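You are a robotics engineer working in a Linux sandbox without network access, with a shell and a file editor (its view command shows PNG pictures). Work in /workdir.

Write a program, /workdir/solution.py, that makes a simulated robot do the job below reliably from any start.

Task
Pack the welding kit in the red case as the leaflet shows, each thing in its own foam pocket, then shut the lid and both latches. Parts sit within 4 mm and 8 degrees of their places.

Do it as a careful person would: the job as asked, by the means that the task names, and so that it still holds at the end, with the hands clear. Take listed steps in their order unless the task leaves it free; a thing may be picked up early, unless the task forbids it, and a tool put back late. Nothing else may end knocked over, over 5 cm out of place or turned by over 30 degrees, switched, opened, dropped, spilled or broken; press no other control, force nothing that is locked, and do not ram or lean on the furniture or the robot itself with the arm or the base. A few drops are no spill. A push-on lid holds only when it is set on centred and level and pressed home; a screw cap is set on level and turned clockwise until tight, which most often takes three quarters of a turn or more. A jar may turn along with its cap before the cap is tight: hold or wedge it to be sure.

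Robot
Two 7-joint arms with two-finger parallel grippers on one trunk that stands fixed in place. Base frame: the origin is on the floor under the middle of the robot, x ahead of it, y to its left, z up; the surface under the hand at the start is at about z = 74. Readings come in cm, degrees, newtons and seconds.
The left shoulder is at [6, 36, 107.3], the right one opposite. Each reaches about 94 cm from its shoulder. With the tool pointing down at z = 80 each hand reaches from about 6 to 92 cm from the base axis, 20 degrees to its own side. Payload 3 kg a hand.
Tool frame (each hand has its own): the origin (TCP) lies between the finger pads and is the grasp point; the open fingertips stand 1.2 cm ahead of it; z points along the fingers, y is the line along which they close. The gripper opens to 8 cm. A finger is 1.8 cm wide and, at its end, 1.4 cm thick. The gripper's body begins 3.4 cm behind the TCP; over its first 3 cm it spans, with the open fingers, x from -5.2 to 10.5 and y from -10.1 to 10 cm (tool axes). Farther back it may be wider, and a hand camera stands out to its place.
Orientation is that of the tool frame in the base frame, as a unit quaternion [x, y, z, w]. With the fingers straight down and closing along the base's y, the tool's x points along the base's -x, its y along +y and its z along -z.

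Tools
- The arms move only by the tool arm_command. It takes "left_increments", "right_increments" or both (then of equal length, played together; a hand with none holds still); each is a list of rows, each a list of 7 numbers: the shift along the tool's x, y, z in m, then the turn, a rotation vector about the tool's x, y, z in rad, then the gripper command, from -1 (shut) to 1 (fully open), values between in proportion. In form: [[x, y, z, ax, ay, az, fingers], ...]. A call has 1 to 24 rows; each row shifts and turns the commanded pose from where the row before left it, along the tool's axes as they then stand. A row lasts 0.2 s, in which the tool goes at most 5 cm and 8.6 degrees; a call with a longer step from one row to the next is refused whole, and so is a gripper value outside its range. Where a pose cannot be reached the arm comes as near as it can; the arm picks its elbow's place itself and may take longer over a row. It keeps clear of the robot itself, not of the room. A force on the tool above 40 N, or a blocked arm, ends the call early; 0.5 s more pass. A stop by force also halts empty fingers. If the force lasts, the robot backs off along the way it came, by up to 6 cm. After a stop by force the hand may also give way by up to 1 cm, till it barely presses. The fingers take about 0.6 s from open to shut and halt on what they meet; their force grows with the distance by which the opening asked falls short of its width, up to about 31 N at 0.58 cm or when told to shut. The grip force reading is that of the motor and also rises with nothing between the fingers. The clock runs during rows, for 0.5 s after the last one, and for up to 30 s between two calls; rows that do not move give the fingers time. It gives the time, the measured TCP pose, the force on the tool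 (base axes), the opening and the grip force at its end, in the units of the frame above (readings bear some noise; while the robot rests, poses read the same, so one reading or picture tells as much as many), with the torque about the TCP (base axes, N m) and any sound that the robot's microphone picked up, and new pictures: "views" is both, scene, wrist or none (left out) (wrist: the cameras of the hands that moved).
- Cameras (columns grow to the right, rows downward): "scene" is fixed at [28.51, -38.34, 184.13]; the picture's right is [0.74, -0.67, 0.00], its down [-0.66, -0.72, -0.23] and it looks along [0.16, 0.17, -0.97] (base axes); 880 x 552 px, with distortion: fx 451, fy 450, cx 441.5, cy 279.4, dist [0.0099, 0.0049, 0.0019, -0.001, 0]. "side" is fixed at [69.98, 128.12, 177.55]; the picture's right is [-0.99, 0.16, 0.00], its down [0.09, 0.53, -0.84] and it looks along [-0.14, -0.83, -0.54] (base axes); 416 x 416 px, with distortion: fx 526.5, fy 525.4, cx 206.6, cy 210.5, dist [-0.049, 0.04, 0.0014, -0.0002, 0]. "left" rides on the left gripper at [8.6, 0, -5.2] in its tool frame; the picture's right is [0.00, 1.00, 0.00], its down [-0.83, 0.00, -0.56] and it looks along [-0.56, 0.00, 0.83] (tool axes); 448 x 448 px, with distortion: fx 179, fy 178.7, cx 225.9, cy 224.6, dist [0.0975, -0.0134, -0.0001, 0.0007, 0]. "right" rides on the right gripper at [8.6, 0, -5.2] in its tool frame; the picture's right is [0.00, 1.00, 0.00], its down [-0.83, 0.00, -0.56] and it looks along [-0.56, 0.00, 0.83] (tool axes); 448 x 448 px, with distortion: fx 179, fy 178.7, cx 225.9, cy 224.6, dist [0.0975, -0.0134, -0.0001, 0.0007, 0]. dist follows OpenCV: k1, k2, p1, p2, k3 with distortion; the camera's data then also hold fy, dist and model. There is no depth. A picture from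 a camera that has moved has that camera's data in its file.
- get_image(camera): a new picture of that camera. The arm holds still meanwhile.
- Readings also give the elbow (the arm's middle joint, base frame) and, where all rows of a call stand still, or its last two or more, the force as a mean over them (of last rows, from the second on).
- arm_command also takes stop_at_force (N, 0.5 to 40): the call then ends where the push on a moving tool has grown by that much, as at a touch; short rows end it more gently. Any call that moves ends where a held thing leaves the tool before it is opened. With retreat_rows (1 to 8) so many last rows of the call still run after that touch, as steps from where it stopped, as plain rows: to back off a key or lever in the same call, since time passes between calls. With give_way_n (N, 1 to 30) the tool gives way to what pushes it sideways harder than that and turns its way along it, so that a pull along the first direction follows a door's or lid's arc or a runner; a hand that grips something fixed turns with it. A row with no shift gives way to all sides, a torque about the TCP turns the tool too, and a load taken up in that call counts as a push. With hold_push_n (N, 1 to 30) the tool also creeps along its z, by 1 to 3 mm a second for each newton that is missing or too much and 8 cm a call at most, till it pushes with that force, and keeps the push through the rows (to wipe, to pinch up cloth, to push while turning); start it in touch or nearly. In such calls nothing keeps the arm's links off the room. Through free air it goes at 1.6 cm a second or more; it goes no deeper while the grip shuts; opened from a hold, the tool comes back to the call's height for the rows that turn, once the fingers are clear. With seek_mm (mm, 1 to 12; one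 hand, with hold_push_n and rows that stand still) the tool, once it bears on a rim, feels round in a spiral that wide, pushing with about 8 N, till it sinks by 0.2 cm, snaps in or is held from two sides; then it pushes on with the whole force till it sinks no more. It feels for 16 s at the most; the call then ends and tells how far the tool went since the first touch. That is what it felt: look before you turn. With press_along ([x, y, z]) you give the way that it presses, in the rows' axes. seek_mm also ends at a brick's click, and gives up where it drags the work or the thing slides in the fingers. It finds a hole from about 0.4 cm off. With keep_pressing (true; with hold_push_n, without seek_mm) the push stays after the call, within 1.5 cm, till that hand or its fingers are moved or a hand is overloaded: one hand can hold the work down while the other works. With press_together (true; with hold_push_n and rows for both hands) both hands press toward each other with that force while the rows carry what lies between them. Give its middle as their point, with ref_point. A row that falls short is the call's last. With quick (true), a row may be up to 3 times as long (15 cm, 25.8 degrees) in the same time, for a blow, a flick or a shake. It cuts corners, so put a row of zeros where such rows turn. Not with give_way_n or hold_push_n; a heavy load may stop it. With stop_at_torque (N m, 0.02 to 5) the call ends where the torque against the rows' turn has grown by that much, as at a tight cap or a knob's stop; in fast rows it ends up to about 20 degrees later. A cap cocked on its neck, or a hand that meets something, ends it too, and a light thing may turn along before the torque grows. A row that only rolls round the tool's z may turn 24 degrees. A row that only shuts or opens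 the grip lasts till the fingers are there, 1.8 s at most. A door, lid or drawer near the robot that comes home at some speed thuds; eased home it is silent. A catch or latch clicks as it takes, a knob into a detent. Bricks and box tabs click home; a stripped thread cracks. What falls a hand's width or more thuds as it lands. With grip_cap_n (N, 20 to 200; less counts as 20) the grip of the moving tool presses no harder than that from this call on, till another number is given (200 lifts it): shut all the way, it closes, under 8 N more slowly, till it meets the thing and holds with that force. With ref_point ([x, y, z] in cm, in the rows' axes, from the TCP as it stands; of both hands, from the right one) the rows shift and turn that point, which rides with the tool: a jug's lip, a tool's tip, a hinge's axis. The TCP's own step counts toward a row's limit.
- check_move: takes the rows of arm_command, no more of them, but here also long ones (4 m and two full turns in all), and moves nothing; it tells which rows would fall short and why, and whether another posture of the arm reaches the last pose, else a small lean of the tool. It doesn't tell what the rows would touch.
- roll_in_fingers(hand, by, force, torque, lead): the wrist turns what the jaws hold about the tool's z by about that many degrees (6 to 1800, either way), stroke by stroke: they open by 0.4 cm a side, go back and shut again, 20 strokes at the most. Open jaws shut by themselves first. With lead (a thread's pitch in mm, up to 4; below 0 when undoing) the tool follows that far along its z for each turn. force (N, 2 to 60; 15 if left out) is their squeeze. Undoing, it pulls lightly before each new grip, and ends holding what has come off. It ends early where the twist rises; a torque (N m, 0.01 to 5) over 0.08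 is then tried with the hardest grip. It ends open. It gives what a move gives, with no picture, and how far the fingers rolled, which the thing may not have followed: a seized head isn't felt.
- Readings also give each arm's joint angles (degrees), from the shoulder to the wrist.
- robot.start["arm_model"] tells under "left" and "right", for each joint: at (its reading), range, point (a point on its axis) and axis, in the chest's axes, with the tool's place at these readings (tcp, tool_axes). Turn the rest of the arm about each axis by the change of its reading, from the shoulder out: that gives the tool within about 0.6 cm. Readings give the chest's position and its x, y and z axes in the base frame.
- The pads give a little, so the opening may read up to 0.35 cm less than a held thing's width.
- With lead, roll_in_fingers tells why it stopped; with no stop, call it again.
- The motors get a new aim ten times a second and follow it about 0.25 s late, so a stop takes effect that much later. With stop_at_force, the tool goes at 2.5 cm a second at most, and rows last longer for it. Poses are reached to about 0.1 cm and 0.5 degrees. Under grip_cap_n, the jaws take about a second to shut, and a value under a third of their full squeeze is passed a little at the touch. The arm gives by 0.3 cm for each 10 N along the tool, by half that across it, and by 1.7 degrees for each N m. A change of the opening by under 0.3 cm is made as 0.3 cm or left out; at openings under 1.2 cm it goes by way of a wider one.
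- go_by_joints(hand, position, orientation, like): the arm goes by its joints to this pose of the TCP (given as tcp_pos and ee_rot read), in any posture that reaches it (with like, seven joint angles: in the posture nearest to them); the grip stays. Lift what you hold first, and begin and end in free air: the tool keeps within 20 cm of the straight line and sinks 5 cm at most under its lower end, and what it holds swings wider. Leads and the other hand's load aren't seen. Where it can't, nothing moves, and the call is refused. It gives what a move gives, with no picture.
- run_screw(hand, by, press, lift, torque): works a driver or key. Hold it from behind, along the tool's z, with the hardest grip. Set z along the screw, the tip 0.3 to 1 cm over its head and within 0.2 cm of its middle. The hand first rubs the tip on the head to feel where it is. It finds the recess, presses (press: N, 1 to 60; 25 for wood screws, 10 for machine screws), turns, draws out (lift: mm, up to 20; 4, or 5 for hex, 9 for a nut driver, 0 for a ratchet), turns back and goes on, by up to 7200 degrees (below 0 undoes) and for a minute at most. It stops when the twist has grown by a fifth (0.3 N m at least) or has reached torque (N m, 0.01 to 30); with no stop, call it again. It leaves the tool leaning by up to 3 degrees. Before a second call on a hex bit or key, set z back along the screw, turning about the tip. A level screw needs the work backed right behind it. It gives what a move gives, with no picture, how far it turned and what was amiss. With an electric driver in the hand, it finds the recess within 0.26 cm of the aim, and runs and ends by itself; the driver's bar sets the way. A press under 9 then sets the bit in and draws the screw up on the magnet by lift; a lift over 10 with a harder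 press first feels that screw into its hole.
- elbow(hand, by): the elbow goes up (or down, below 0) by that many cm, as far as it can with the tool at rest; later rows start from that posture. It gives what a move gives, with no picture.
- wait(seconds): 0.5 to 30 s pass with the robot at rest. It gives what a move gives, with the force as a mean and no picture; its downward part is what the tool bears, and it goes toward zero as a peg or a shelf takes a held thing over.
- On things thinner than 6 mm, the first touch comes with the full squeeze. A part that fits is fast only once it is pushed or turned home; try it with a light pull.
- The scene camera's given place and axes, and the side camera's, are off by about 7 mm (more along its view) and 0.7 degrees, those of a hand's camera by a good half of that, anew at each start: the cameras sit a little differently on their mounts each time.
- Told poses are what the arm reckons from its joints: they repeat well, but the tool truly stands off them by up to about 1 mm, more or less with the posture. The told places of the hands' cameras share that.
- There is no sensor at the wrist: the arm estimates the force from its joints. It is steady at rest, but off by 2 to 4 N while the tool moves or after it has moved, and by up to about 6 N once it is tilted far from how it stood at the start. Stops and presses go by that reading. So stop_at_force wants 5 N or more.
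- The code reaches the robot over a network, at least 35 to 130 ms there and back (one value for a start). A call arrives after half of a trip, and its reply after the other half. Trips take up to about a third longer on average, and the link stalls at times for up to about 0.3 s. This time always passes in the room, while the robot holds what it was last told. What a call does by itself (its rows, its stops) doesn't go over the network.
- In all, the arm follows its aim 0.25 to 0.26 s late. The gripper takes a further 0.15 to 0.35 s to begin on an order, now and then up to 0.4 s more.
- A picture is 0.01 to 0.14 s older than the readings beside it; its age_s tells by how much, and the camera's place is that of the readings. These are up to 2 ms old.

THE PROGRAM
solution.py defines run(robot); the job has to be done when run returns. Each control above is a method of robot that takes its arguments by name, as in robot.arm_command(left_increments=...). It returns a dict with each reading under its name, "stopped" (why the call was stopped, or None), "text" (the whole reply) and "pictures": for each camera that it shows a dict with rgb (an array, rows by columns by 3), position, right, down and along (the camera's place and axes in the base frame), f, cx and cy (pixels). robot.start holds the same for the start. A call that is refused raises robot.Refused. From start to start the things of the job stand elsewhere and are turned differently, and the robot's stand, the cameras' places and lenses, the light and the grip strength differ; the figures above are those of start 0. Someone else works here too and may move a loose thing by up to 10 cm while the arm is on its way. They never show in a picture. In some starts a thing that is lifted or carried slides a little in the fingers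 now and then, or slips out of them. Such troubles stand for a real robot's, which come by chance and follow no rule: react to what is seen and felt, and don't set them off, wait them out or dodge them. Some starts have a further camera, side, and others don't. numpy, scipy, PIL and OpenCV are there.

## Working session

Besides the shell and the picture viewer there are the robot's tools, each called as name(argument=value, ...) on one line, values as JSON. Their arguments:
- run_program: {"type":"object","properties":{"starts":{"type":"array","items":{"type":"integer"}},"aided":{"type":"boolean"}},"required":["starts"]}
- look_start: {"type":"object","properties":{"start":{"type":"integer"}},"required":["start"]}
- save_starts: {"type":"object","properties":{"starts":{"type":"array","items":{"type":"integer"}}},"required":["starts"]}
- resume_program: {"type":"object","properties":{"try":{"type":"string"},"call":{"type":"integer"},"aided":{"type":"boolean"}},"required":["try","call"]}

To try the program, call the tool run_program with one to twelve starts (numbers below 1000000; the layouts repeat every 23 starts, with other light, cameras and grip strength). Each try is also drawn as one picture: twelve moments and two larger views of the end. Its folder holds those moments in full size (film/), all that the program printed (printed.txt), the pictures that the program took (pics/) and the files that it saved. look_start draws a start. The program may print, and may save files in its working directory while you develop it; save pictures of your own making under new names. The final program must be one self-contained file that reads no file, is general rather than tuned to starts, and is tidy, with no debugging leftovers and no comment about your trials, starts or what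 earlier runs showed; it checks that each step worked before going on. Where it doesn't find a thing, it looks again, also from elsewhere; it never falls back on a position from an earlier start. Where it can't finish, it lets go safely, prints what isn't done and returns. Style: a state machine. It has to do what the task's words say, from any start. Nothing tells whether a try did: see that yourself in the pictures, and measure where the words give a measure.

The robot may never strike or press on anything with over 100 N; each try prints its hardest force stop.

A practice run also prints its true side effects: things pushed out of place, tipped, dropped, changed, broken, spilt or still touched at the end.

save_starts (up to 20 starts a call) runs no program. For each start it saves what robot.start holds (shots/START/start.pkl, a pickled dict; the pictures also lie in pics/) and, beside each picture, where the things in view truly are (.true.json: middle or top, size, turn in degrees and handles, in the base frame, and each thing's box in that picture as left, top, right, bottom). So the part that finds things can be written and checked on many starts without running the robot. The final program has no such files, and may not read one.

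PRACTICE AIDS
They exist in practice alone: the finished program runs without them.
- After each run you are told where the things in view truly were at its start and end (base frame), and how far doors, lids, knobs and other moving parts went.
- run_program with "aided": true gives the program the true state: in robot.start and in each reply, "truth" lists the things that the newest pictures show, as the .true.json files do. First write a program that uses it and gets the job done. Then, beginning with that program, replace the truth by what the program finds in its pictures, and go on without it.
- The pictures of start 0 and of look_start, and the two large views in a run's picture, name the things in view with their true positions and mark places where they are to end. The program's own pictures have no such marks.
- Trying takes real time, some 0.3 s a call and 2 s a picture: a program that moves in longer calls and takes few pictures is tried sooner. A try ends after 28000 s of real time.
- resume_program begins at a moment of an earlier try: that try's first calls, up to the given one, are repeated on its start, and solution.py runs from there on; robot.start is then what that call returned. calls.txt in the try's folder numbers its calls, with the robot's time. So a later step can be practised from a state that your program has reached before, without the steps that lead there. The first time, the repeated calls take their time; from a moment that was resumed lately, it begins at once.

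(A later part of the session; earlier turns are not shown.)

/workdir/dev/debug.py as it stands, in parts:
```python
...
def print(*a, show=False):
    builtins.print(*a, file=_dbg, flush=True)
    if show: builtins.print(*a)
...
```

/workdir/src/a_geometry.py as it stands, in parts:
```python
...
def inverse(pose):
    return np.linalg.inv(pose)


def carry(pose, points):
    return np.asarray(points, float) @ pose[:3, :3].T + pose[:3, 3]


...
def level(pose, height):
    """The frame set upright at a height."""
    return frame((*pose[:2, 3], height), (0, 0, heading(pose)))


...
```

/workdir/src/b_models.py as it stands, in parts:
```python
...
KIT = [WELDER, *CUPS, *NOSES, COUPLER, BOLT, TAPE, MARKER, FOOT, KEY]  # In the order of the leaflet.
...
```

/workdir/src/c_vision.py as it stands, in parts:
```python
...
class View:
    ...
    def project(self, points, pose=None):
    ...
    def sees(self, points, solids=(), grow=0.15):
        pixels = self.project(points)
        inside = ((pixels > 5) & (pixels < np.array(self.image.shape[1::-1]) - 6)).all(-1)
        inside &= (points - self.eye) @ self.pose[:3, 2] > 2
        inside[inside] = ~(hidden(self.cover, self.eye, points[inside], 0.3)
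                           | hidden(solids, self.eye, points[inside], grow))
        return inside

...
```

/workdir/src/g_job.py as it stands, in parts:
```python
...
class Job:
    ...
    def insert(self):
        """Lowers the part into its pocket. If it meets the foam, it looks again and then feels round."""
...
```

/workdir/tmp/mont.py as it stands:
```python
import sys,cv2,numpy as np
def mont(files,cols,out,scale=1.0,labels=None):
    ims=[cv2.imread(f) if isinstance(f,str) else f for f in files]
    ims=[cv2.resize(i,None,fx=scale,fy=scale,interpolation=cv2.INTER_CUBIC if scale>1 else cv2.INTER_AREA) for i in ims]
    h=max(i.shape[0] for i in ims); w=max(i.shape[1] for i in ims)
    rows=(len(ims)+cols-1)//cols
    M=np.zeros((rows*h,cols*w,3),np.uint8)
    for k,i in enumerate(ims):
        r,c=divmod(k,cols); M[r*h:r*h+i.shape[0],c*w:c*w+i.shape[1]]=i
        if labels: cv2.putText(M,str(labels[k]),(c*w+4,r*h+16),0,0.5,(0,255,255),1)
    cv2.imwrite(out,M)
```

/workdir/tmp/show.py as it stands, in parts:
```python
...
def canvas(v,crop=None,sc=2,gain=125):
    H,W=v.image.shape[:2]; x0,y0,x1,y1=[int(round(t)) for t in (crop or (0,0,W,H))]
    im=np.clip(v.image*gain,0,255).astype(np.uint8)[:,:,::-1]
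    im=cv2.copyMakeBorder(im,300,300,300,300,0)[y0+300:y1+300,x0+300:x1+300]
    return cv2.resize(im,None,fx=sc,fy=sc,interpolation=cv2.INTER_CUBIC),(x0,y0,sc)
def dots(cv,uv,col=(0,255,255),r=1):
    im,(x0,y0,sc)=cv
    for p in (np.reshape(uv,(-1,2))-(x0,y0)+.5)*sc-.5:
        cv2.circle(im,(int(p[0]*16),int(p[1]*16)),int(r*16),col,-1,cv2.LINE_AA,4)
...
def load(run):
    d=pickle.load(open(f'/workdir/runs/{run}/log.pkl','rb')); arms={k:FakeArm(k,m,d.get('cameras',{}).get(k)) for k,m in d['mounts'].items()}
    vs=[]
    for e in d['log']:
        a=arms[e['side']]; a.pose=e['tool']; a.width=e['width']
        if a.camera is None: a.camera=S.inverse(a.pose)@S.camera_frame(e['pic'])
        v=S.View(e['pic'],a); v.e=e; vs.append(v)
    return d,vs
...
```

```bash
cd /workdir; grep -n "CHOOSE wood\|SEARCH\|SURVEY" runs/026_start24/debug.txt | cut -c1-420 | head -12; grep -n "bolt" runs/026_start24/debug.txt | cut -c1-200 | grep -v CHOOSE | head -20; echo; grep -n "bolt" runs/026_start29/debug.txt | cut -c1-200 | grep -v CHOOSE | head -14;  grep -n "CHOOSE wood\|SEARCH\|SURVEY" runs/026_start29/debug.txt | cut -c1-420 | head -4; cat dev/debug.py
```

```text
6:[62s cpu10 call32] SURVEY 
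49:[472s cpu90 call214] CHOOSE woodenblo(-10,39,0) tapemeasu(-11,-24,-82) standfoot(9,44,13) key(19,-33,66) marker(4,-24,-100) coupler(-8,28) coupler(-17,34) mediumnos(-17,8) largecupd(-2,41) smallnose(-11,44) largenose(-18,-4) bolt(-3,24) bolt(7,33) bolt(-22,12) standfoot(26,-9,107) mediumcup(4,26) smallcupd(-6,16)
56:[526s cpu94 call240] CHOOSE woodenblo(-10,39,0) tapemeasu(-11,-24,-82) standfoot(9,44,13) key(19,-33,66) marker(4,-24,-100) coupler(-8,28) coupler(-17,34) mediumnos(-17,8) largecupd(-2,41) smallnose(-11,44) largenose(-18,-4) bolt(-3,24) bolt(7,33) bolt(-22,12) standfoot(26,-9,107) mediumcup(4,26) smallcupd(4,-34)
59:[534s cpu96 call244] CHOOSE woodenblo(-10,39,0) tapemeasu(-11,-24,-82) standfoot(9,44,13) key(19,-33,66) marker(4,-24,-100) coupler(-8,28) coupler(-17,34) mediumnos(-17,8) largecupd(-2,41) smallnose(-11,44) largenose(-18,-4) bolt(-3,24) bolt(7,33) bolt(-22,12) standfoot(26,-9,107) mediumcup(4,26) smallcupd(4,-34)
152:[896s cpu134 call424] CHOOSE woodenblo(-10,39,0) tapemeasu(-11,-24,-82) standfoot(9,44,13) key(19,-33,66) marker(4,-24,-100) coupler(-17,34) bolt(-3,24) bolt(7,33) bolt(-22,12) standfoot(26,-9,107) coupler(-8,28)
222:[1206s cpu271 call565] CHOOSE woodenblo(-10,39,0) tapemeasu(-11,-24,-82) standfoot(9,44,13) key(19,-33,66) marker(4,-24,-100) standfoot(26,-9,107) bolt(-12,10)
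228:[1245s cpu275 call576] CHOOSE woodenblo(-10,39,0) tapemeasu(-11,-24,-82) standfoot(9,44,13) key(19,-33,66) marker(4,-24,-100) standfoot(26,-9,107) bolt(-12,10)
234:[1308s cpu310 call598] CHOOSE woodenblo(-10,39,0) tapemeasu(-11,-24,-82) standfoot(9,44,13) key(19,-33,66) marker(4,-24,-100) standfoot(26,-9,107) bolt(-12,10)
179:[1007s cpu140 call477] INSPECT bolt [-3.1 23.9] right yaw0 slant0 skew0 open2.5 lid105.0 direct 
181:[1022s cpu141 call484] PICK bolt [-3.1 23.9] right yaw0 slant0 skew0 open2.5 lid105.0 direct 
194:[1065s cpu143 call506] INSPECT bolt [ 7.1 33. ] right yaw0 slant0 skew0 open2.5 lid105.0 direct 
196:[1074s cpu143 call511] PICK bolt [ 7.2 33. ] right yaw0 slant0 skew0 open2.5 lid105.0 direct 
215:[1128s cpu145 call540] INSPECT bolt [-21.7  12. ] right yaw0 slant0 skew0 open2.5 lid105.0 direct 
223:[1206s cpu275 call565] PICK bolt [-12.    9.8] left yaw-90 slant34 skew93 open1.9 lid105.0  
229:[1245s cpu278 call576] INSPECT bolt [-12.    9.8] left yaw-90 slant34 skew93 open1.9 lid105.0  
235:[1308s cpu314 call598] PICK bolt [-12.1   9.8] right yaw-92 slant14 skew94 open2.5 lid105.0  
238:   DROPPED bolt [-15.22  19.62   5.23]
239:SET_DOWN: the bolt has slipped out of the fingers
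294:Not done: pack the bolt, pack the tape measure, pack the marker, pack the stand foot, pack the stand foot, pack the key, shut the lid, close a latch, close a latch

140:[698s cpu86 call344] INSPECT bolt [-13.1  44.2] left yaw-0 slant0 skew0 open2.5 lid105.0 direct 
142:[705s cpu86 call348] PICK bolt [-13.1  44.2] left yaw-0 slant0 skew0 open2.5 lid105.0 direct 
153:[749s cpu88 call369] INSPECT bolt [-16.1  12.7] left yaw-0 slant0 skew0 open2.5 lid105.0 direct 
155:[757s cpu88 call373] PICK bolt [-16.2  12.7] left yaw-0 slant0 skew0 open2.5 lid105.0 direct 
166:[800s cpu99 call396] INSPECT bolt [-11.7  10.8] left yaw-65 slant15 skew0 open2.5 lid105.0  
174:[888s cpu140 call427] PICK bolt [-12.   12.2] left yaw1 slant8 skew88 open2.0 lid105.0  
180:[929s cpu143 call438] INSPECT bolt [-12.   12.2] right yaw1 slant15 skew88 open2.0 lid105.0  
186:[1001s cpu175 call464] PICK bolt [-12.    9.7] left yaw-97 slant41 skew114 open2.5 lid105.0  
192:[1041s cpu179 call475] INSPECT bolt [-12.    9.7] right yaw-97 slant41 skew114 open1.9 lid105.0  
198:[1101s cpu211 call495] PICK bolt [-11.9  12.2] right yaw0 slant8 skew90 open2.0 lid105.0  
204:[1144s cpu215 call509] INSPECT bolt [-11.9  12.2] right yaw0 slant15 skew90 open2.0 lid105.0  
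210:[1211s cpu254 call532] PICK bolt [-12.   12.2] left yaw1 slant28 skew85 open2.0 lid105.0  
211:PICK: the fingers closed to 0.0 cm on the bolt
215:[1259s cpu266 call546] INSPECT bolt [-12.   12.2] right yaw87 slant19 skew97 open1.9 lid105.0  
6:[57s cpu10 call31] SURVEY 
173:[888s cpu136 call427] CHOOSE woodenblo(-10,39,0) tapemeasu(-18,-20,163) standfoot(25,32,7) key(30,-15,-136) marker(-5,-22,92) standfoot(14,38,120) bolt(-12,12)
179:[929s cpu140 call438] CHOOSE woodenblo(-10,39,0) tapemeasu(-18,-20,163) standfoot(25,32,7) key(30,-15,-136) marker(-5,-22,92) standfoot(14,38,120) bolt(-12,12)
185:[1001s cpu171 call464] CHOOSE woodenblo(-10,39,0) tapemeasu(-18,-20,163) standfoot(25,32,7) key(30,-15,-136) marker(-5,-22,92) standfoot(14,38,120) bolt(-12,10)


# ---- development only: notes and logs
import pickle, time, os
np.set_printoptions(suppress=True, precision=2, linewidth=170)
LOG = dict(log=[], notes=[])
import builtins
_dbg = open('debug.txt', 'w')
def print(*a, show=False):
    builtins.print(*a, file=_dbg, flush=True)
    if show: builtins.print(*a)
_look = Arm.look
def _logged_look(self):
    v = _look(self); r = self.reply
    pic = {k: x for k, x in r['pictures'][self.side].items()}
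    LOG['log'].append(dict(side=self.side, pic=pic, tool=self.pose, width=self.width, truth=r.get('truth'), time=r['time'], load=self.load and (self.load.kind.name, self.load.pose.copy())))
    return v
Arm.look = _logged_look
def _delta(a, b):
    return f"d{(a[:3,3]-b[:3,3])} r{Rotation.from_matrix(a[:3,:3]@b[:3,:3].T).as_rotvec(degrees=True).round(1)}"
def snapshot(job, **more):
    s = job.scene; h = job.hold
    LOG.setdefault('snaps', []).append(dict(case=s.case.copy(), bench=s.bench.copy(), lid=s.lid, folds=dict(s.folds), n=len(LOG['log']), call=CALLS[0],
        loose=[(p.kind.name, p.pose.copy(), p.staged) for p in s.loose], packed={POCKETS.index(k): v.copy() for k, v in s.packed.items()},
        hold=h and (h.arm.side, h.latch, h.tilts, h.low), arms=[(a.pose.copy(), a.angles.copy(), a.width) for a in job.arms], **more))
def note(job, what, *a):
    t = max(arm.reply['time'] for arm in job.arms); n = len(LOG['log']) - 1
    if isinstance(what, State):
        extra = ''
        if what in (State.INSPECT, State.PICK, State.PULL):
            p = job.plan; g = p.part.pose @ p.grasp.before
            extra = f"{p.part.kind.name} {carry(inverse(job.scene.bench),p.part.pose[:3,3])[:2].round(1)} {p.arm.side} yaw{np.degrees(np.arctan2(-g[0,1]-g[1,0],g[1,1]-g[0,0])):.0f} slant{slant(g):.0f} skew{apart(p.grasp.before,p.grasp.after)[1]:.0f} open{p.opening:.1f} lid{job.scene.lid} {'direct' if p.direct else ''} {'' if p.pull is None else p.pull}"
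        if what is State.CHOOSE and job.scene and len(job.scene.loose) != getattr(job, '_n', 0) - 1:
            extra = ' '.join(f"{p.kind.name.replace(' ','')[:9]}{tuple(carry(inverse(job.scene.bench),p.pose[:3,3])[:2].round().astype(int).tolist())+((round(heading(p.pose)),) if p.kind.repeat else ())}".replace(' ','') for p in job.scene.loose)
        if what is State.CHOOSE: job._n = len(job.scene.loose)
        if what in (State.CHOOSE, State.SEARCH, State.RECOVER, State.TRACE) and job.scene: snapshot(job, state=what.name, lost=job.lost and (job.lost.kind.name, job.lost.pose))
        print(f"[{t:.0f}s cpu{time.process_time():.0f} call{CALLS[0]}] {what.name} {extra}")
    elif a and isinstance(a[0], Fit):
        f = a[0]; ref = a[1]
        if what == 'load': text = _delta(inverse(a[3]) @ f.pose, inverse(a[3]) @ ref)
        else: text = _delta(f.pose, ref)
        print(f"   #{n} {what} {f.agreement:.2f} n{f.count} {text}" + (f" z{f.pose[2,3]:.2f} t{np.degrees(np.arccos(np.clip(f.pose[2,2],-1,1))):.0f}" if what != 'load' else ''))
        LOG['notes'].append((n, what, f.pose, a[2].name if len(a) > 2 else None, job.scene and job.scene.case.copy()))
    elif a and isinstance(a[0], Arm):
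        print(f"   {what} {_delta(a[0].pose, a[1])} F{a[0].force} w{a[0].width} q{a[0].angles.round()} {a[2:]}")
    else:
        print('  ', what, *a)
CALLS = [0]
class Counting:
    def __init__(s, r): s.r = r
    def __getattr__(s, k):
        f = getattr(s.r, k)
        if k in ('start', 'Refused'): return f
        def call(**kw):
            CALLS[0] += 1; out = f(**kw)
            heard = [l for l in out['text'].split('\n') if 'heard' in l]
            if heard or out.get('stopped'): print(f"      call{CALLS[0]} {k}", heard, out.get('stopped'))
            return out
        return call
def script(job): job.run()
def run(robot):
    job = Job(Counting(robot))
    try: script(job)
    finally:
        LOG.update(case=job.scene and job.scene.bench, mounts={a.side: a.mount for a in job.arms}, cameras={a.side: a.camera for a in job.arms})
        print('mounts', [(a.mount[:3,3], turn_of(a.mount)) for a in job.arms])
        pickle.dump(LOG, open('log.pkl', 'wb'))
```

```bash
cd /workdir; cat src/e_scene.py
```

```text
# ---------------------------------------------------------------------------- what is known

def has_fallen(pose):
    """Whether a part in this frame does anything but stand on the bench."""
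    return bool(pose[2, 2] < 0.999 or pose[2, 3] > BENCH_HEIGHT + 0.3)


@dataclass(eq=False)
class Part:
    """A thing that lies loose, the views in which it was last seen from near by, and whether a hand left it there."""
    kind: Kind
    pose: np.ndarray
    views: tuple = ()
    staged: bool = False

    @property
    def solids(self):
        return moved(self.pose, self.kind.solids)

    @property
    def middle(self):
        return carry(self.pose, self.kind.middle)

    @property
    def fallen(self):
        return has_fallen(self.pose)


class Scene:
    """The case with its lid, the furniture round it, and the things that are loose or packed."""

    def __init__(self, case):
        self.case = self.bench = case
        self.lid = LID_OPEN
        self.folds = dict.fromkeys(LATCHES, 0.0)
        self.loose = []
        self.packed = {}
        self.mistakes = []

    def fixtures(self, lid=None, flaps=LATCHES):
        lid = moved(lid_frame(self.lid if lid is None else lid),
                    LID + [FLAP.moved(flap_frame(latch, self.folds[latch])) for latch in flaps])
        return moved(self.bench, [BENCH] + FURNITURE) + moved(self.case, [FOAM] + TRAY + lid)

    def things(self, without=None):
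        """The loose and the packed things, leaving out one part or pocket."""
        packed = [moved(self.case @ pose, pocket.kind.solids) for pocket, pose in self.packed.items() if pocket is not without]
        return sum([part.solids for part in self.loose if part is not without] + packed, [])

    def behind_lid(self, part):
        x, y, _ = carry(inverse(self.case), part.pose[:3, 3])
        return bool(x > 12 and abs(y) < 16)

    def on_bench(self, pose):
        x, y, _ = carry(inverse(self.bench), pose[:3, 3])
        return -19 < x < 45 and y > -43

    def hazard(self, points):
        """How bad it would be if a part fell from each of these points."""
        x, y, z = np.moveaxis(carry(inverse(self.bench), points), -1, 0)
        below = points * (1, 1, 0) + (0, 0, BENCH_HEIGHT + 1.5)
        return (4 * (distance(moved(self.case, [FOAM]), below) < 2) + 20 * ((x < -19) | (y < -43)) + 0.5 * np.maximum(z - 5, 0)
                + 2 * sum(distance(part.solids, below) < 2.5 for part in self.loose))

    def empty_pockets(self):
        return [pocket for pocket in POCKETS if pocket not in self.packed]

    def missing(self, kind):
        """How many parts of a kind are neither packed nor found."""
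        wanted = sum(pocket.kind is kind for pocket in self.empty_pockets()) if kind.pockets else 1
        return wanted - sum(part.kind is kind for part in self.loose)

    def forget(self, part):
        self.loose.remove(part)
        self.mistakes.append(part)

    def confirm(self, part, kind, pose, views):
        """Takes over what a near look has shown. Another part that was taken for this one is forgotten."""
        part.kind, part.pose, part.views = kind, pose, views
        if self.missing(kind) < 0:
            others = [other for other in self.loose if other.kind is kind and other is not part]
            self.loose.remove(others[0] if others else part)

    def fit_case(self, views, reaches, arm=None, solids=()):
        """Fits the case's frame to the mouths of the empty pockets, and with it the mount of an arm's camera."""
        mouths = joined([pocket.edges for pocket in self.empty_pockets()])
        doubt = (1, 1, 0.003, 0.02, 0.02, 2) if arm else (1, 1, 0.08, 0.08, 0.08, 2)
        return fit(views, lambda eye: mouths, level(self.case, FOAM_TOP), doubt, reaches,
                   moved(self.case, TRAY) + list(solids) + self.things(), arm=arm)

    def fit_full_case(self, views, reaches, solids=()):
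        """Fits the case's frame to the parts that are packed."""
        def edges(eye):
            return joined([carry_edges(pose, pocket.kind.edges(carry(inverse(pose), eye)))
                           for pocket, pose in self.packed.items()])

        return fit(views, edges, level(self.case, FOAM_TOP), (1, 1, 0.003, 0.02, 0.02, 2), reaches,
                   moved(self.case, TRAY + [SUNK_FOAM]) + list(solids))

    def shows_lid_shut(self, view):
        points = plane_points(self.case, np.arange(-9, 10), np.arange(-16, 17), 4.8)
        return redness(view.sample(view.project(points)))[view.sees(points)].mean() > 0.5

    def fit_packed(self, views, pocket):
        return fit(views, pocket.kind.edges, self.case @ self.packed[pocket], (0.05, 0.05, 0.3, 2, 2, 1), (5, 3, 2, 1.5),
                   self.things(pocket) + moved(self.case, TRAY + [SUNK_FOAM]))

    def identify(self, view, part):
        """The kind that fits a part best, of those that it may be taken for, and its fit."""
        pose, fits = part.pose, {}
        if part.kind is MARKER:
            other_way, cap = pose @ shift(y=-3.2) @ spin(z=180), np.linspace((0, 2.3, 1.2), (0, 4.5, 1.2), 6)
            solids = self.fixtures()[1:] + self.things(part)
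            if view.light(carry(other_way, cap), solids) < 0.8 * view.light(carry(pose, cap), solids):
                pose = other_way
        for kind in CUPS + NOSES if part.kind in CUPS + NOSES else [part.kind]:
            turns = (0, 90, 180, 270) if kind is TAPE else (0,)
            fits[kind] = max((self.fit_part([view], Part(kind, pose @ spin(z=turn)), (6, 4, 2.5, 1.5), part, 0.8)
                              for turn in turns), key=lambda found: found.agreement)
        return max(fits.items(), key=lambda item: item[1].agreement + 0.05 * (item[0] is part.kind))

    def fit_part(self, views, part, reaches, without=None, search=0.0):
        """Fits a part that stands on the bench, after a search that far round its supposed place."""
        kind, pose = part.kind, part.pose
        doubt = (0.5, 0.5, 0.05 if len(views) > 1 else 0.01, 0.05, 0.05, 8 if kind.repeat else 0.01)
        views = [view for view in views if np.linalg.norm(view.eye - pose[:3, 3]) < 30 + kind.radius]
        solids = self.fixtures()[1:] + self.things(without or part)
        if search:
            pose, score = max((slide(views, kind.edges, spun, search, solids)
                               for spun in [turned(pose, (0, 0, yaw)) for yaw in ((0, -7, 7) if kind.repeat else (0,))]),
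                              key=lambda result: result[1])
            if score < 0.12:
                return Fit(pose)
        return fit(views, kind.edges, pose, doubt, (12, 9, *reaches) if kind is WELDER else reaches, solids)

    def supports(self):
        """What a part may have fallen on. The foam is left low, as a part may have sunk into a pocket."""
        return [solid for solid in self.fixtures() if solid.colour != "foam"] + self.things() + moved(self.case, [POCKET_FLOOR])

    def fit_tumbled(self, views, kind, pose, doubt=(0.4, 0.4, 0.4, 8, 8, 8)):
        """Fits a part that may lie in any way."""
        solids = [solid for solid in self.supports()[1:] if solid.distance(pose[:3, 3]) < 12]
        centred = fit(views, lambda eye: carry_edges(shift(*-kind.middle), kind.edges(eye + kind.middle, True)),
                      pose @ shift(*kind.middle), doubt, np.geomspace(min(1.5 * kind.size, 9), 1.5, 4), solids)
        return replace(centred, pose=centred.pose @ shift(*-kind.middle))

    def find_tumbled(self, views, kind, place, reach):
        """The fits of a part that lies in any way, about so near to a place."""
        solids, tried, fits = self.supports(), [], []
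        for pose in EdgeGrid(views, kind, place, reach).guesses(solids):
            near = [other for other in tried if np.linalg.norm((other - pose) @ (*kind.middle, 1)) < 1.2]
            angles = [apart(other, pose)[1] if kind.repeat else np.linalg.norm(turn_between(other[:3, 2], pose[:3, 2]))
                      for other in near]
            if len(near) < 36 / reach and min(angles, default=180) > 13 and distance(solids, carry(pose, kind.shell)).min() > -0.8:
                tried.append(pose)
                fits.append(self.fit_tumbled(views, kind, pose))
            if len(tried) > 5 * reach + 10:
                break
        return [found for found in fits if -0.4 < distance(solids, carry(found.pose, kind.shell)).min() < 1.8]

    def suspects(self, views, kind, place):
        """The likeliest fits of a part that has fallen at a place, then those farther round it."""
        def off(found):
            return np.hypot(*(carry(found.pose, kind.middle) - place)[:2])

        for tiles in ([(0, 0, 0)], [*12 * circle(4), *17 * circle(8)[1::2]]):
            fits = [found for tile in tiles for found in self.find_tumbled(views, kind, place + tile, 6)]
            fits = sorted((found for found in fits if found.agreement > 0.35), key=lambda found: found.merit(0.2 + 0.012 * off(found)))
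            for _ in range(3):
                if fits:
                    yield fits[-1]
                    fits = [found for found in fits if np.linalg.norm((found.pose - fits[-1].pose) @ (*kind.middle, 1)) > 2]

    def settle(self, views, kind, pose):
        """The frame of a fallen part, set right onto the bench if it rests there alone."""
        if kind is MARKER:
            pose = pose @ frame(kind.middle, (0, bearing(pose[2, [2, 0]]), 0)) @ shift(*-kind.middle)
        rest = kind.settled(pose)
        alone = distance(self.supports()[1:], carry(rest, kind.shell)).min() > 0.2
        if abs((rest - pose)[2] @ (*kind.middle, 1)) > 0.4 or apart(rest, pose)[1] > (30 if alone else 5):
            return pose
        return self.fit_tumbled(views, kind, rest, (0.4, 0.4, 0.003, 0.02, 0.02, 8)).pose

    def take_in(self, part):
        """Takes note of a part that was traced. It may happen to sit in an empty pocket as it should."""
        for pocket in self.empty_pockets():
            local, period = inverse(self.case @ pocket.pose) @ part.pose, part.kind.repeat or 1
            seat = spin(z=period * round(heading(local) / period))
            if pocket.kind is part.kind and apart(local, seat)[0] < 0.3 and apart(local, seat)[1] < 5:
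                self.packed[pocket] = pocket.pose @ seat
                return
        self.loose.append(part if part.fallen else replace(part, views=(), staged=False))

    def detect(self, views):
        """Looks in the views for the things that are missing, the plainest first."""
        solids = moved(self.bench, FURNITURE) + moved(self.case, TRAY + moved(lid_frame(self.lid), LID))
        tops = {}
        for group in ([WELDER], [BLOCK], [TAPE], [FOOT], [KEY], [MARKER], [COUPLER], CUPS + NOSES, [BOLT]):
            wanted, finds = sum(self.missing(kind) for kind in group), []
            if not wanted or not views:
                continue
            focus = group[0].focus
            top = tops[focus] = tops.get(focus) or TopView(views, self.bench, focus, solids)
            low = top.points[top.seen] * (1, 1, 0) + (0, 0, BENCH_HEIGHT + 1.5)
            free = top.seen.copy()
            free[top.seen] = distance(moved(self.case, [FOAM]) + self.things(), low) > 0.8
            for kind in group:
                for pose in top.guesses(kind, free, 3 + wanted * (3 if kind is BOLT else 1)):
                    found = self.fit_part(views, Part(kind, pose), (4, 3, 2, 1.5), search=1.8)
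                    finds.append((found.agreement * found.count / (found.count + 20), Part(kind, found.pose)))
            settled = []
            for score, part in sorted(finds, key=lambda find: -find[0]):
                mistaken = any(other.kind is part.kind and apart(part.pose, other.pose)[0] < 0.6 for other in self.mistakes)
                taken = any(apart(part.pose, other.pose)[0] < part.kind.radius for other in settled)
                room = part.kind.skin.clearance(self.fixtures()[1:], part.pose[None], 1)[0]
                if score > 0.4 and room > -0.25 and not mistaken and not taken:
                    settled.append(part)
                    if self.missing(part.kind) > 0:
                        self.loose.append(part)
```

```bash
cd /workdir; cat src/b_models.py
```

```text
# ---------------------------------------------------------------------------- the hand

FINGERTIP = 1.2
FULL_OPENING = 8.0
CAMERA_AT = np.array([8.6, 0.0, -5.2])
CAMERA_SLANT = 34.0
PALM = [box(-2.1, 2.1, -10.1, 10.1, -10, -3.4), box(-3.1, 3.1, -5, 5, -10, -6.5), box(-5.2, -2, -1.5, 1.5, -8, -4.1)]
CAMERA_BODY = [box(-1.3, 1.3, -1.6, 1.6, -1.9, 0).moved(frame(CAMERA_AT, (0, -CAMERA_SLANT, 0))),
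               rod((8, 0, -7), (2.5, 0, -9.5), 0.6)]
WRIST = [disc(4.7, -27, -10), box(-3.4, 3.4, -9.5, 0, -14.9, -10.3), box(-1.2, 1.2, 0, 10.2, -12.7, -10)]
FINGER = [box(-0.9, 0.9, 0, 1.4, -0.6, FINGERTIP), box(-1, 1, 0, 1.8, -2.15, -0.6), box(-1.05, 1.05, 0, 2.7, -3.4, -2.15),
          box(-0.95, 0.95, -0.7, 0, -2.6, 0).moved(frame((0, 1.4, 0.1), (30, 0, 0)))]


def fingers(opening):
    return moved(shift(y=opening / 2), FINGER) + moved(spin(z=180) @ shift(y=opening / 2), FINGER)


# ---------------------------------------------------------------------------- the case and the bench

BENCH_HEIGHT = 74.0
FOAM_HEIGHT = 2.18
FOAM_TOP = BENCH_HEIGHT + FOAM_HEIGHT
RIM = 1.0
HINGE = (12.0, 0.0, RIM)
LID_OPEN = 105.0
LATCHES = (-11.0, 11.0)


def walls(z0, z1):
    return [box(-11.7, -11.3, -19.2, 19.2, z0, z1), box(11.3, 11.7, -19.2, 19.2, z0, z1),
            box(-11.7, 11.7, -19.2, -18.8, z0, z1), box(-11.7, 11.7, 18.8, 19.2, z0, z1)]


FOAM = box(-11.3, 11.3, -18.8, 18.8, -FOAM_HEIGHT, 0, "foam")
POCKET_FLOOR = box(-11.3, 11.3, -18.8, 18.8, -FOAM_HEIGHT, -1.6)
SUNK_FOAM = box(-11.3, 11.3, -18.8, 18.8, -FOAM_HEIGHT, -0.15)
TRAY = walls(-FOAM_HEIGHT, RIM) + [box(-13.2, -11.7, -5.2, 5.2, -1.2, 0.2)]
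LID = walls(RIM, 4.8) + [box(-11.7, 11.7, -19.2, 19.2, 4.4, 4.8)]
FLAP = box(-4.5, 1.1, -1.5, 1.5, -0.9, 0.3)

BENCH = box(-21.6, 47.6, -45.7, 150, -6, -FOAM_HEIGHT)
STAND = [box(26.2, 47.6, -25.5, 25.5, 16.2, 18), box(26.2, 47.6, -25.5, -23.7, -FOAM_HEIGHT, 18),
         box(26.2, 47.6, 23.7, 25.5, -FOAM_HEIGHT, 18)]
LEAFLET = [box(0, 3, -22.5, 21, 0, 31).moved(shift(26.4, 0, 18.2) @ spin(y=31)), box(35, 47.6, -22.5, 21, 18, 31)]
FURNITURE = STAND + LEAFLET + [box(-60, 50, -56, -45.7, -20, 100), box(47.6, 58, -50, 150, -20, 100),
                     box(14, 47.6, 49, 66, -FOAM_HEIGHT, 5.5), box(13, 47.6, 64, 110, -FOAM_HEIGHT, 9),
                     box(24, 47.6, 60, 110, 9, 45)]


def lid_frame(angle):
    """How the lid is moved from shut when it stands open by an angle."""
    return frame(HINGE, (0, angle, 0)) @ inverse(frame(HINGE))


def flap_frame(latch, fold):
    """The hinge of a latch's flap on the shut lid, with the flap folded down by an angle."""
    return frame((-12.8, latch, 3.1), (0, -fold, 0))


def polygon_edges(corners, step=0.3):
    """Points along a clockwise polygon: their places, tangents and outward ways."""
    corners = np.c_[corners, np.zeros(len(corners))]
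    points, along = [], []
    for a, b in zip(corners, np.roll(corners, -1, 0)):
        length = np.linalg.norm(b - a)
        if length > 0.8:
            points.append(a + spread(0.15, length - 0.15, step)[:, None] * unit(b - a))
            along.append(points[-1] * 0 + unit(b - a))
    return np.vstack(points), np.vstack(along), np.cross((0, 0, 1), np.vstack(along))


def oblong_edges(x0, x1, y0, y1):
    return polygon_edges([(x1, y1), (x1, y0), (x0, y0), (x0, y1)])


def circle_edges(x, y, radius, z=0.0):
    ring = circle(max(12, int(radius * 20)))
    return ring * radius + (x, y, z), np.cross((0, 0, 1), ring), ring


def carry_edges(pose, edges):
    points, along, out, contrast = edges
    return carry(pose, points), along @ pose[:3, :3].T, out @ pose[:3, :3].T, contrast


def joined(edge_sets):
    return tuple(np.vstack(column) for column in zip(*edge_sets))


def painted(edges, colour):
    """Edges, with the contrast of the colour that lies inside them."""
    return (*edges, np.tile(CONTRASTS[colour], (len(edges[0]), 1)))


# ---------------------------------------------------------------------------- the kit

# How the colour just outside a thing differs from its own. The fourth figure takes a step of either sign.
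CONTRASTS = {"dark": (0.33, 0.33, 0.33, 0), "hole": (0.33, 0.33, 0.33, 0), "white": (-0.33, -0.33, -0.33, 0),
             "pale": (-0.33, -0.33, -0.33, 0), "metal": (0, 0, 0, 1), "blue": (0.6, 0.3, -0.9, 0), "yellow": (-0.3, -0.3, 0.6, 0),
             "orange": (-0.7, 0.25, 0.45, 0), "green": (0.45, -0.9, 0.45, 0), "wood": (-0.7, 0, 0.7, 0)}
HUES = {"blue": (-136, 30), "yellow": (50, 14), "orange": (26, 13), "green": (143, 30), "wood": (36, 14)}


@dataclass
class Grip:
    """Where the fingertips take a part, and how wide it is there. At yaw 0 they close along its y.

    They may also close askew on a bar, which turns it into line, lean sideways on a round one,
    and take a thin one off their middle.
    """
    at: tuple
    width: float
    yaws: tuple = tuple(range(0, 360, 5))
    skews: tuple = ()
    leans: tuple = ()
    offsets: tuple = ()


SKEWS = (-58, -48, -35, -20, 20, 35, 48, 58)
LEANS = (-10, -5, 5, 10)


@dataclass(eq=False)
class Kind:
    """A sort of part, with its pockets (x, y, yaw). It looks the same after a turn by repeat.

    Pressed on at one of its tops, it can be drawn along the bench toward one of the headings in pulls.
    After a fall it is tilted by at most topple, or else looks just as if it were; on its side, by lying.
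    It is then held by one of its cores, and may be let go with a tilt of up to sway.
    """
    name: str
    solids: list
    grips: list
    pockets: list
    depth: float = 1.6
    repeat: float = 0.0
    outlines: list = None
    focus: float = 1.3
    tops: tuple = ()
    pulls: tuple = ()
    topple: float = 180.0
    lying: float = 90.0
    cores: list = None
    sway: float = 20.0
    faint: tuple = ()

    def __post_init__(self):
        self.shell = cloud(self.solids, 0.6)
        self.skin = Skin(self.shell[self.shell[:, 2] > 0.3], 2.0)
        self.height = self.shell[:, 2].max()
        self.middle, self.half = (self.shell.max(0) + self.shell.min(0)) / 2, np.ptp(self.shell, axis=0) / 2
        self.size = np.linalg.norm(self.half)
        self.colours = {solid.colour for solid in self.solids} - {""}
        self.colours -= {"hole", "metal"} if self.colours & {"dark", "green"} else set()
        self.radius = np.hypot(*self.shell[:, :2].T).max()
        self.outlines = self.outlines or [circle_edges(x, y, self.radius + 0.06) for x, y, _ in self.pockets]
        self.cores = self.cores or self.solids[:1]
        side, top = np.sin(np.radians(self.lying)), np.cos(np.radians(self.lying))
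        self.ups = np.array([(0, 0, 1), (side, 0, top), (-side, 0, top), (0, 1, 0), (0, -1, 0), (0, 0, -1)])

    def laid(self, pose, up):
        """The frame turned about the part's middle until its direction up is up, and lowered onto the bench."""
        pose = turned(pose @ shift(*self.middle), turn_between(pose[:3, :3] @ up, (0, 0, 1))) @ shift(*-self.middle)
        return shift(z=BENCH_HEIGHT - carry(pose, self.shell)[:, 2].min()) @ pose

    def settled(self, pose):
        """The nearest frame in which the part rests on the bench."""
        ups = self.ups if self.repeat else carry(spin(z=bearing(pose[2])), self.ups)
        return self.laid(pose, ups[(ups @ pose[2, :3]).argmax()])

    def edges(self, eye, tumbled=False):
        """The edges that show from eye; for a part that has tumbled, the faint ones too."""
        found = []
        for solid in self.solids + list(self.faint) * tumbled:
            if solid.colour:
                edges = painted(solid.outline(eye, np.clip(self.radius / 8, 0.12, 0.5)), solid.colour)
                alike = [other for other in self.solids if other is not solid and other.colour == solid.colour]
                lost = hidden(alike, eye, edges[0], -0.01, np.inf) | hidden(self.solids, eye, edges[0], -0.03)
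                found.append([column[~lost] for column in edges])
        return joined(found)


def mark(radius, z, colour, x=0.0, y=0.0):
    return disc(radius, z, z + 0.01, colour, x, y)


def cup(size, radius, height, bore, y):
    return Kind(f"{size} cup die", [disc(radius, 0, height, "dark"), mark(bore, height, "hole")],
                [Grip((0, 0, 1.9), 2 * radius)], [(-3.23, y, 0)])


def nose(size, radius, shoulder, height, tip, y):
    return Kind(f"{size} nose die",
                [disc(radius, 0, shoulder, "dark"), disc(tip, shoulder, height, "dark"), mark(0.41, height, "hole")],
                [Grip((0, 0, shoulder + 0.3), 2 * tip)], [(-8.63, y, 0)],
                cores=[disc(radius, 0, shoulder), disc(tip, 0, height)],
                faint=(mark(radius - 0.05, shoulder, "metal"), mark(tip - 0.05, height, "metal")))


WELDER = Kind(
    "welder",
    [box(-5.31, -0.6, -4.73, 5.01, 0.1, 4.15, "green"), rod((-0.6, 2.35, 2.15), (11.1, 2.35, 2.15), 1.69, "green"),
     box(-5.67, -4.5, -5.24, -0.06, 3.9, 4.2, "green"), box(-6.7, -4.5, -5.24, 0, 0, 3.7),
     box(-7.45, -5.31, 0.2, 4.7, 0.4, 3.8), box(-14.55, -7.45, 0.69, 4.19, 1.25, 2.97, "metal"),
     mark(0.36, 2.97, "hole", -12.95, 2.4), mark(0.36, 2.97, "hole", -10.36, 2.4),
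     box(0.7, 13.2, -5, -1.6, 0, 2.8), box(11.1, 14.6, -2, 3.2, 1, 2.7), disc(1.35, 4.15, 5.9, "", -2.7, -0.15)],
    [Grip((-3.68, -1.3, 2.85), 6.16, (90, 270))], [(5.6, 3.48, -90)], 1.6, 360,
    [polygon_edges([(9.9, 18.22), (9.9, 11.07), (10.41, 11.07), (10.41, 8.95), (10.81, 8.95), (10.81, 3.9),
                    (9.92, 3.9), (9.92, -7.86), (8.86, -7.86), (8.86, -11.26), (3.51, -11.26), (3.51, -9.76),
                    (0.46, -9.76), (0.46, 2.91), (3.81, 2.91), (3.81, -7.78), (6.05, -7.78), (6.05, 3.9),
                    (0.19, 3.9), (0.19, 10.33), (5.56, 10.33), (5.56, 11.07), (6.07, 11.07), (6.07, 18.22)])], 3.3,
    topple=15, cores=[box(-6.76, -0.6, -2.2, -0.4, 0, 4.15)], sway=0)
CUPS = [cup("small", 1.58, 3.1, 1.1, 15.845), cup("medium", 1.88, 3.2, 1.35, 10.54),
        cup("large", 2.28, 3.42, 1.69, 4.433)]
NOSES = [nose("small", 1.58, 1.88, 3.48, 0.91, 15.84), nose("medium", 1.88, 2.0, 3.6, 1.18, 10.535),
         nose("large", 2.28, 2.05, 3.78, 1.53, 4.433)]
COUPLER = Kind("coupler", [disc(1.44, 0, 3.38), mark(1.44, 3.39, "white"), mark(0.98, 3.4, "hole")],
               [Grip((0, 0, 1.9), 2.88)], [(2.98, 16.055, 0), (2.98, 12.25, 0)], focus=3.3, topple=90,
               faint=(disc(1.44, 0, 3.38, "pale"),))
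BOLT = Kind("bolt", [disc(0.33, 0, 2.5, "metal"), disc(0.65, 2.5, 3.3, "metal"), mark(0.33, 3.3, "hole")],
            [Grip((0, 0, 2.3), 1.3, offsets=(-0.6, 0.6))], [(2.185, y, 0) for y in (-12.785, -14.988, -17.19)],
            outlines=[circle_edges(2.185, y, 0.39) for y in (-12.785, -14.988, -17.19)], focus=3.3,
            lying=82, cores=[disc(0.65, 2.5, 3.3), disc(0.33, 0, 3.3), disc(0.33, 0.5, 2)], sway=0,
            faint=(disc(0.33, 0, 2.5, "pale"), disc(0.65, 2.5, 3.3, "pale")))
TAPE = Kind(
    "tape measure",
    [box(-2.45, 2.45, -2.45, 0.25, 0, 2.6, "yellow"), disc(2.2, 0, 2.6, "yellow", 0.25, 0.25),
     disc(1.3, 0, 2.6, "yellow", -1.15, 1.15), box(-2.45, 0.25, 0, 1.15, 0, 2.6, "yellow"),
     box(-1.15, 0.25, 0, 2.45, 0, 2.6, "yellow"), mark(1.46, 2.6, "dark")],
    [Grip((0, -0.4, 1.7), 4.9, (90, 270), (-15, 15)), Grip((-0.4, 0, 1.7), 4.9, (0, 180), (-15, 15))],
    [(7.595, -14.99, -90)], 1.2, 360,
    [oblong_edges(5.01, 10.18, -17.58, -12.4)], tops=((0, 0, 2.6),), pulls=tuple(range(0, 360, 30)),
    cores=[box(-2.45, 2.45, -2.45, 2.45, 0, 2.6)])
MARKER = Kind(
    "marker", [box(-0.75, 0.75, -5, 1.8, 1.02, 1.06, "white"), box(-0.31, 0.31, -5, 1.8, 1.06, 1.5, "white"),
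               box(-0.7, 0.7, -5, 1.8, 0, 1.02), rod((0, 1.8, 0.75), (0, 5, 0.75), 0.77, "dark")],
    [Grip((0, y, 0.45), 1.5, (90, 270), SKEWS, LEANS) for y in (0, -1.5, 1.5, -2.8, 2.8, -4, 4)],
    [(-5.625, -0.965, -90)], 0.7, 360,
    [oblong_edges(-10.71, -0.54, -1.85, -0.08)],
    tops=tuple((0, y, 1.5) for y in (0, -2, 2.5, -4, 4)), pulls=(90, 270, 70, 110, 250, 290), topple=45,
    cores=[box(-0.75, 0.75, y - 1, y + 1, 0.4, 1.1) for y in (0, -2, 2.8, -4, 4)], sway=7)
FOOT = Kind("stand foot", [box(-4, 4, -1, 1, 0, 2.2, "blue"), mark(0.4, 2.2, "white")],
            [Grip((x, 0, z), 2.0, (0, 180), SKEWS) for x in (0, -1.5, 1.5, -2.8, 2.8) for z in (1.15, 1.6)],
            [(-2.02, -8.27, 90), (-8.82, -8.27, 90)], 1.0, 180,
            [oblong_edges(-3.085, -0.96, -12.335, -4.21), oblong_edges(-9.88, -7.755, -12.335, -4.21)],
            tops=tuple((x, 0, 2.2) for x in (0, -2.5, 2.5)), pulls=(0, 180, -15, 15, 165, 195),
            cores=[box(x - 1, x + 1, -1, 1, 0, 2.2) for x in (0, -1.5, 1.5, -3, 3)], sway=7)
KEY = Kind(
    "key", [box(-0.76, 0.76, -3.35, 3.35, 0.17, 1.41, "orange"), box(-0.61, 0.61, -3.35, 3.35, 0, 1.58, "orange"),
            box(-0.61, 0.61, -3.55, 3.55, 0.17, 1.41, "orange"), rod((0.8, 0, 0.8), (11.1, 0, 0.8), 0.31, "dark")],
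    [Grip((0, y, 0.6), 1.6, (90, 270), SKEWS) for y in (-1.7, 1.7, -2.6, 2.6)]
    + [Grip((x, 0, 0.25), 0.6, (0, 180), SKEWS) for x in (2.6, 4.5)], [(-5.425, -16.275, 90)], 0.73, 360,
    [polygon_edges([(-1.74, -15.39), (-1.74, -17.16), (-9.09, -17.16), (-9.09, -15.39), (-5.88, -15.39),
                    (-5.88, -4.87), (-4.99, -4.87), (-4.99, -15.39)])],
    tops=tuple((0, y, 1.6) for y in (0, -2.5, 2.5)), pulls=(0, 45, 90, 270, 315), topple=45,
    cores=[box(-0.78, 0.78, y - 1, y + 1, 0.17, 1.41) for y in (-1.7, 1.7, -2.5, 2.5)]
    + [box(x - 1, x + 1, -0.3, 0.3, 0.7, 0.9) for x in (2.6, 4.5)], sway=7)
KIT = [WELDER, *CUPS, *NOSES, COUPLER, BOLT, TAPE, MARKER, FOOT, KEY]  # In the order of the leaflet.
BLOCK = Kind("wooden block", [box(-4.6, 4.6, -1.35, 1.35, 0, 1.8, "wood")], [], [], repeat=180)


@dataclass(eq=False)
class Pocket:
    """A pocket in the foam: the frame of its part in the case's, and the edges of its mouth."""
    kind: Kind
    pose: np.ndarray
    edges: tuple


POCKETS = [Pocket(kind, frame((x, y, -kind.depth), (0, 0, yaw)), painted(outline, "dark"))
           for kind in KIT for (x, y, yaw), outline in zip(kind.pockets, kind.outlines)]
```

```bash
cd /workdir/tmp; cat show.py | head -60; cat > t70.py <<'E'
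import pickle, numpy as np
L=pickle.load(open('layouts.pkl','rb'))
print(type(L), (list(L.items())[0] if isinstance(L,dict) else L[0]).__repr__()[:900])
E
python t70.py; cat det.py
```

```text
import sys,pickle,numpy as np,cv2,itertools
sys.path.insert(0,'/workdir'); sys.path.insert(0,'/workdir/tmp')
import solution as S
from mont import mont
def canvas(v,crop=None,sc=2,gain=125):
    H,W=v.image.shape[:2]; x0,y0,x1,y1=[int(round(t)) for t in (crop or (0,0,W,H))]
    im=np.clip(v.image*gain,0,255).astype(np.uint8)[:,:,::-1]
    im=cv2.copyMakeBorder(im,300,300,300,300,0)[y0+300:y1+300,x0+300:x1+300]
    return cv2.resize(im,None,fx=sc,fy=sc,interpolation=cv2.INTER_CUBIC),(x0,y0,sc)
def dots(cv,uv,col=(0,255,255),r=1):
    im,(x0,y0,sc)=cv
    for p in (np.reshape(uv,(-1,2))-(x0,y0)+.5)*sc-.5:
        cv2.circle(im,(int(p[0]*16),int(p[1]*16)),int(r*16),col,-1,cv2.LINE_AA,4)
def outl(cv,v,solids,step=.5,col=(0,255,255),r=.8):
    for s in solids:
        p=s.outline(v.eye,step)[0]
        if len(p):
            ok=(p-v.eye)@v.pose[:3,2]>1; dots(cv,v.project(p[ok]),col,r)
class FakeArm:
    def __init__(s,side,mount,camera): s.side=side; s.mount=mount; s.camera=camera
def load(run):
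    d=pickle.load(open(f'/workdir/runs/{run}/log.pkl','rb')); arms={k:FakeArm(k,m,d.get('cameras',{}).get(k)) for k,m in d['mounts'].items()}
    vs=[]
    for e in d['log']:
        a=arms[e['side']]; a.pose=e['tool']; a.width=e['width']
        if a.camera is None: a.camera=S.inverse(a.pose)@S.camera_frame(e['pic'])
        v=S.View(e['pic'],a); v.e=e; vs.append(v)
    return d,vs
def overlay(v,kind,pose,size=420,gain=125,pad=12,solids=()):
    e=kind.edges(S.carry(S.inverse(pose),v.eye)); P=S.carry(pose,e[0]); ok=v.sees(P,solids)
    if not ok.any(): return np.zeros((size,size,3),np.uint8)
    P=P[ok]; uv=v.project(P); f,a,c=v.edges(P,e[1][ok]@pose[:3,:3].T,e[2][ok]@pose[:3,:3].T,e[3][ok],1.5)
    m=(uv.min(0)+uv.max(0))/2; h=round(np.ptp(uv,axis=0).max()/2+pad); m=m.round(); cv=canvas(v,(m[0]-h,m[1]-h,m[0]+h,m[1]+h),size/2/h,gain)
    good=c*np.clip(2-np.abs(((f-uv)*a).sum(1))/.5,0,1)>.5
    dots(cv,uv[good],(255,255,0),1); dots(cv,uv[~good],(0,0,255),1); return cv[0][:size,:size]
<class 'dict'> (0, {'case': array([[ 9.99999706e-01,  7.56176601e-04, -1.27187929e-04,
         4.65813702e+01],
       [-7.55998632e-04,  9.99998743e-01,  1.39353792e-03,
        -1.94105429e+01],
       [ 1.28241530e-04, -1.39344135e-03,  9.99999021e-01,
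         7.61212105e+01],
       [ 0.00000000e+00,  0.00000000e+00,  0.00000000e+00,
         1.00000000e+00]]), 'things': [{'name': 'finished welder with tied flex', 'centre': [44.7, -55.5, 76.9], 'size': [29.2, 10.4, 5.8], 'yaw': 179.0, 'tilt': 0, 'foot_top_z': [74.0, 79.9]}, {'name': 'small cup die', 'centre': [54.6, 12.8, 75.5], 'size': [3.2, 3.2, 3.1], 'yaw': -18.0, 'tilt': 0, 'foot_top_z': [74.0, 77.1], 'box': [242, 190, 262, 214]}, {'name': 'small nose die', 'centre': [27.8, 17.7, 75.7], 'size': [3.2, 3.2, 3.5], 'yaw': 136.0, 'tilt': 0, 'foot_top_z': [74.0, 77.5]}, {'name': 'medium cup die', 'centre': [68.0, 7.4, 75.6], 'size': [3.8, 3.8, 3.2]
import sys; sys.path.insert(0,'/workdir/tmp')
from show import *
import time,glob,os
np.set_printoptions(suppress=True,precision=2,linewidth=170)
def kind_of(n):
    for k in S.KIT:
        if k.name in n: return k
def setup(run,a=13,b=26):
    d,vs=load(run); sc=S.Scene(S.level(d['case'],S.FOAM_TOP)); vs=vs[:b]
    if run<'016':
        f=f'/workdir/tmp/cal_{run}.pkl'
        if not os.path.exists(f):
            for grp in (vs[1:7],vs[7:13]): sc.case=sc.fit_case(grp,(4,3,2,1.5),grp[0].arm).pose
            pickle.dump((sc.case,vs[1].arm.mount,vs[7].arm.mount),open(f,'wb'))
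        sc.case,vs[1].arm.mount,vs[7].arm.mount=pickle.load(open(f,'rb')); sc.bench=S.level(sc.case,S.FOAM_TOP)
    T={(t['name'],tuple(t['centre'])):t for v in vs[:b] for t in v.e['truth'] or []}
    truth=[S.Part(kind_of(t['name']),S.frame((*t['centre'][:2],74),(0,0,t['yaw']))) for t in T.values() if kind_of(t['name']) not in (None,S.KEY)]
    return sc,vs[a:b],truth
def uv(sc,p): return tuple(S.carry(S.inverse(sc.bench),p.pose[:3,3])[:2].round().astype(int).tolist())
def nm(k): return ''.join(w[:3] for w in k.name.split()[:2])
def one(run):
    sc,vs,truth=setup(run); t=time.time(); sc.detect(vs); t=time.time()-t; out=[]
    for p in truth:
        q=min(sc.loose,key=lambda q:S.apart(p.pose,q.pose)[0]); far=S.apart(p.pose,q.pose)[0]
        if far<.6 and q.kind is p.kind:
            f=sc.fit_part(vs,q,(1.5,)); g=f.agreement*f.count/(f.count+20)
            if p.kind.repeat and abs((S.heading(S.inverse(p.pose)@q.pose)+p.kind.repeat/2)%p.kind.repeat-p.kind.repeat/2)>4: out.append(f'YAW {nm(p.kind)} {S.heading(S.inverse(p.pose)@q.pose):.0f}')
            if g<.55: out.append(f"weak {nm(p.kind)} {g:.2f}")
            continue
        if sc.behind_lid(p) and far>1: continue
        f=sc.fit_part(vs,p,(5,3,1.5),q if far<1 else None)
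        out.append(f"{'MISS' if far>1 else 'as-'+nm(q.kind)} {nm(p.kind)}{uv(sc,p)} {f.agreement:.2f}/{f.count}")
    for q in sc.loose:
        if q.kind not in (S.BLOCK,S.KEY) and min(S.apart(p.pose,q.pose)[0] for p in truth)>1: out.append(f"FALSE {nm(q.kind)}{uv(sc,q)}")
    if sc.missing(S.BLOCK): out.append('noblock')
    return f"{run} {t:.0f}s key{[uv(sc,q) for q in sc.loose if q.kind is S.KEY]} "+'; '.join(out)
if __name__=='__main__':
    from multiprocessing import Pool
    runs=[os.path.basename(r) for pat in sys.argv[1:] for r in sorted(glob.glob(f'/workdir/runs/{pat}*'))]
    with Pool(2) as P:
        for l in P.imap(one,runs): print(l.replace(', ',',').replace('_start',':'),flush=True)
```

```bash
cd /workdir/tmp; cat > t70.py <<'E'
import sys; sys.path.insert(0,'/workdir/tmp')
from show import *
np.set_printoptions(suppress=True,precision=1)
L=pickle.load(open('layouts.pkl','rb'))
for l in (1,6):
    c=L[l]['case']
    print(l,[(S.carry(S.inverse(c),t['centre'])[:2]) for t in L[l]['things'] if 'bolt' in t['name']])
allu=[(S.carry(S.inverse(L[l]['case']),t['centre'])[:2],t['name'],l) for l in L for t in L[l]['things'] if any(k.name in t['name'] for k in S.KIT[1:])]
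print(sorted([(round(a[0][0],1),a[1],a[2]) for a in allu])[:8])
# nearest to the case
def d(p): return np.hypot(max(abs(p[0])-11.7,0),max(abs(p[1])-19.2,0))
print(sorted([(round(d(a[0]),1),a[0],a[1],a[2]) for a in allu],key=lambda x:x[0])[:10])
ims=[]
for run,uv,idx in (('026_start24',(-21.7,12),(118,119)),('026_start29',(-11.7,10.8),None)):
    d_,vs=load(run); b=S.level(d_['case'],S.FOAM_TOP); P=S.carry(b,(*uv,0))
    c=[v for v in vs[10:26] if v.sees(P[None])[0]]
    c=sorted(c,key=lambda v:np.linalg.norm(v.eye-P))[:3]
    for v in c:
        m=v.project(P); cv=canvas(v,(m[0]-50,m[1]-50,m[0]+50,m[1]+50),3.5); dots(cv,m); ims.append(cv[0][:350,:350])
cv2.imwrite('o.png',np.vstack([np.hstack(ims[:3]),np.hstack(ims[3:6])]))
E
python t70.py
```

```text
1 [array([-3.3, 24. ]), array([-11.1,  33.9]), array([ 6.8, 33.1])]
6 [array([-16.1,  12.8]), array([-6.5, 43.6]), array([-13.1,  44.4])]
[(np.float64(-20.5), 'die bolt', 11), (np.float64(-20.0), 'large nose die', 20), (np.float64(-19.7), 'large cup die', 14), (np.float64(-19.4), 'medium nose die', 22), (np.float64(-18.8), 'small cup die', 5), (np.float64(-18.8), 'small nose die', 0), (np.float64(-18.7), 'medium cup die', 2), (np.float64(-18.7), 'medium cup die', 6)]
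[(np.float64(2.0), array([ -4.2, -21.2]), 'pipe marker', 14), (np.float64(2.7), array([11.6, 21.9]), 'die bolt', 7), (np.float64(2.9), array([ -4.6, -22.1]), 'pipe marker', 6), (np.float64(3.2), array([ 3.5, 22.4]), 'die bolt', 4), (np.float64(3.4), array([-15.1,   8.2]), 'die bolt', 19), (np.float64(3.7), array([ 6.8, 22.9]), 'die bolt', 2), (np.float64(3.7), array([-4.6, 22.9]), 'white trial coupler', 5), (np.float64(3.8), array([-5.3, 23. ]), 'die bolt', 13), (np.float64(3.9), array([  2. , -23.1]), 'pipe marker', 17), (np.float64(4.0), array([ 8.9, 23.2]), 'medium cup die', 16)]
```

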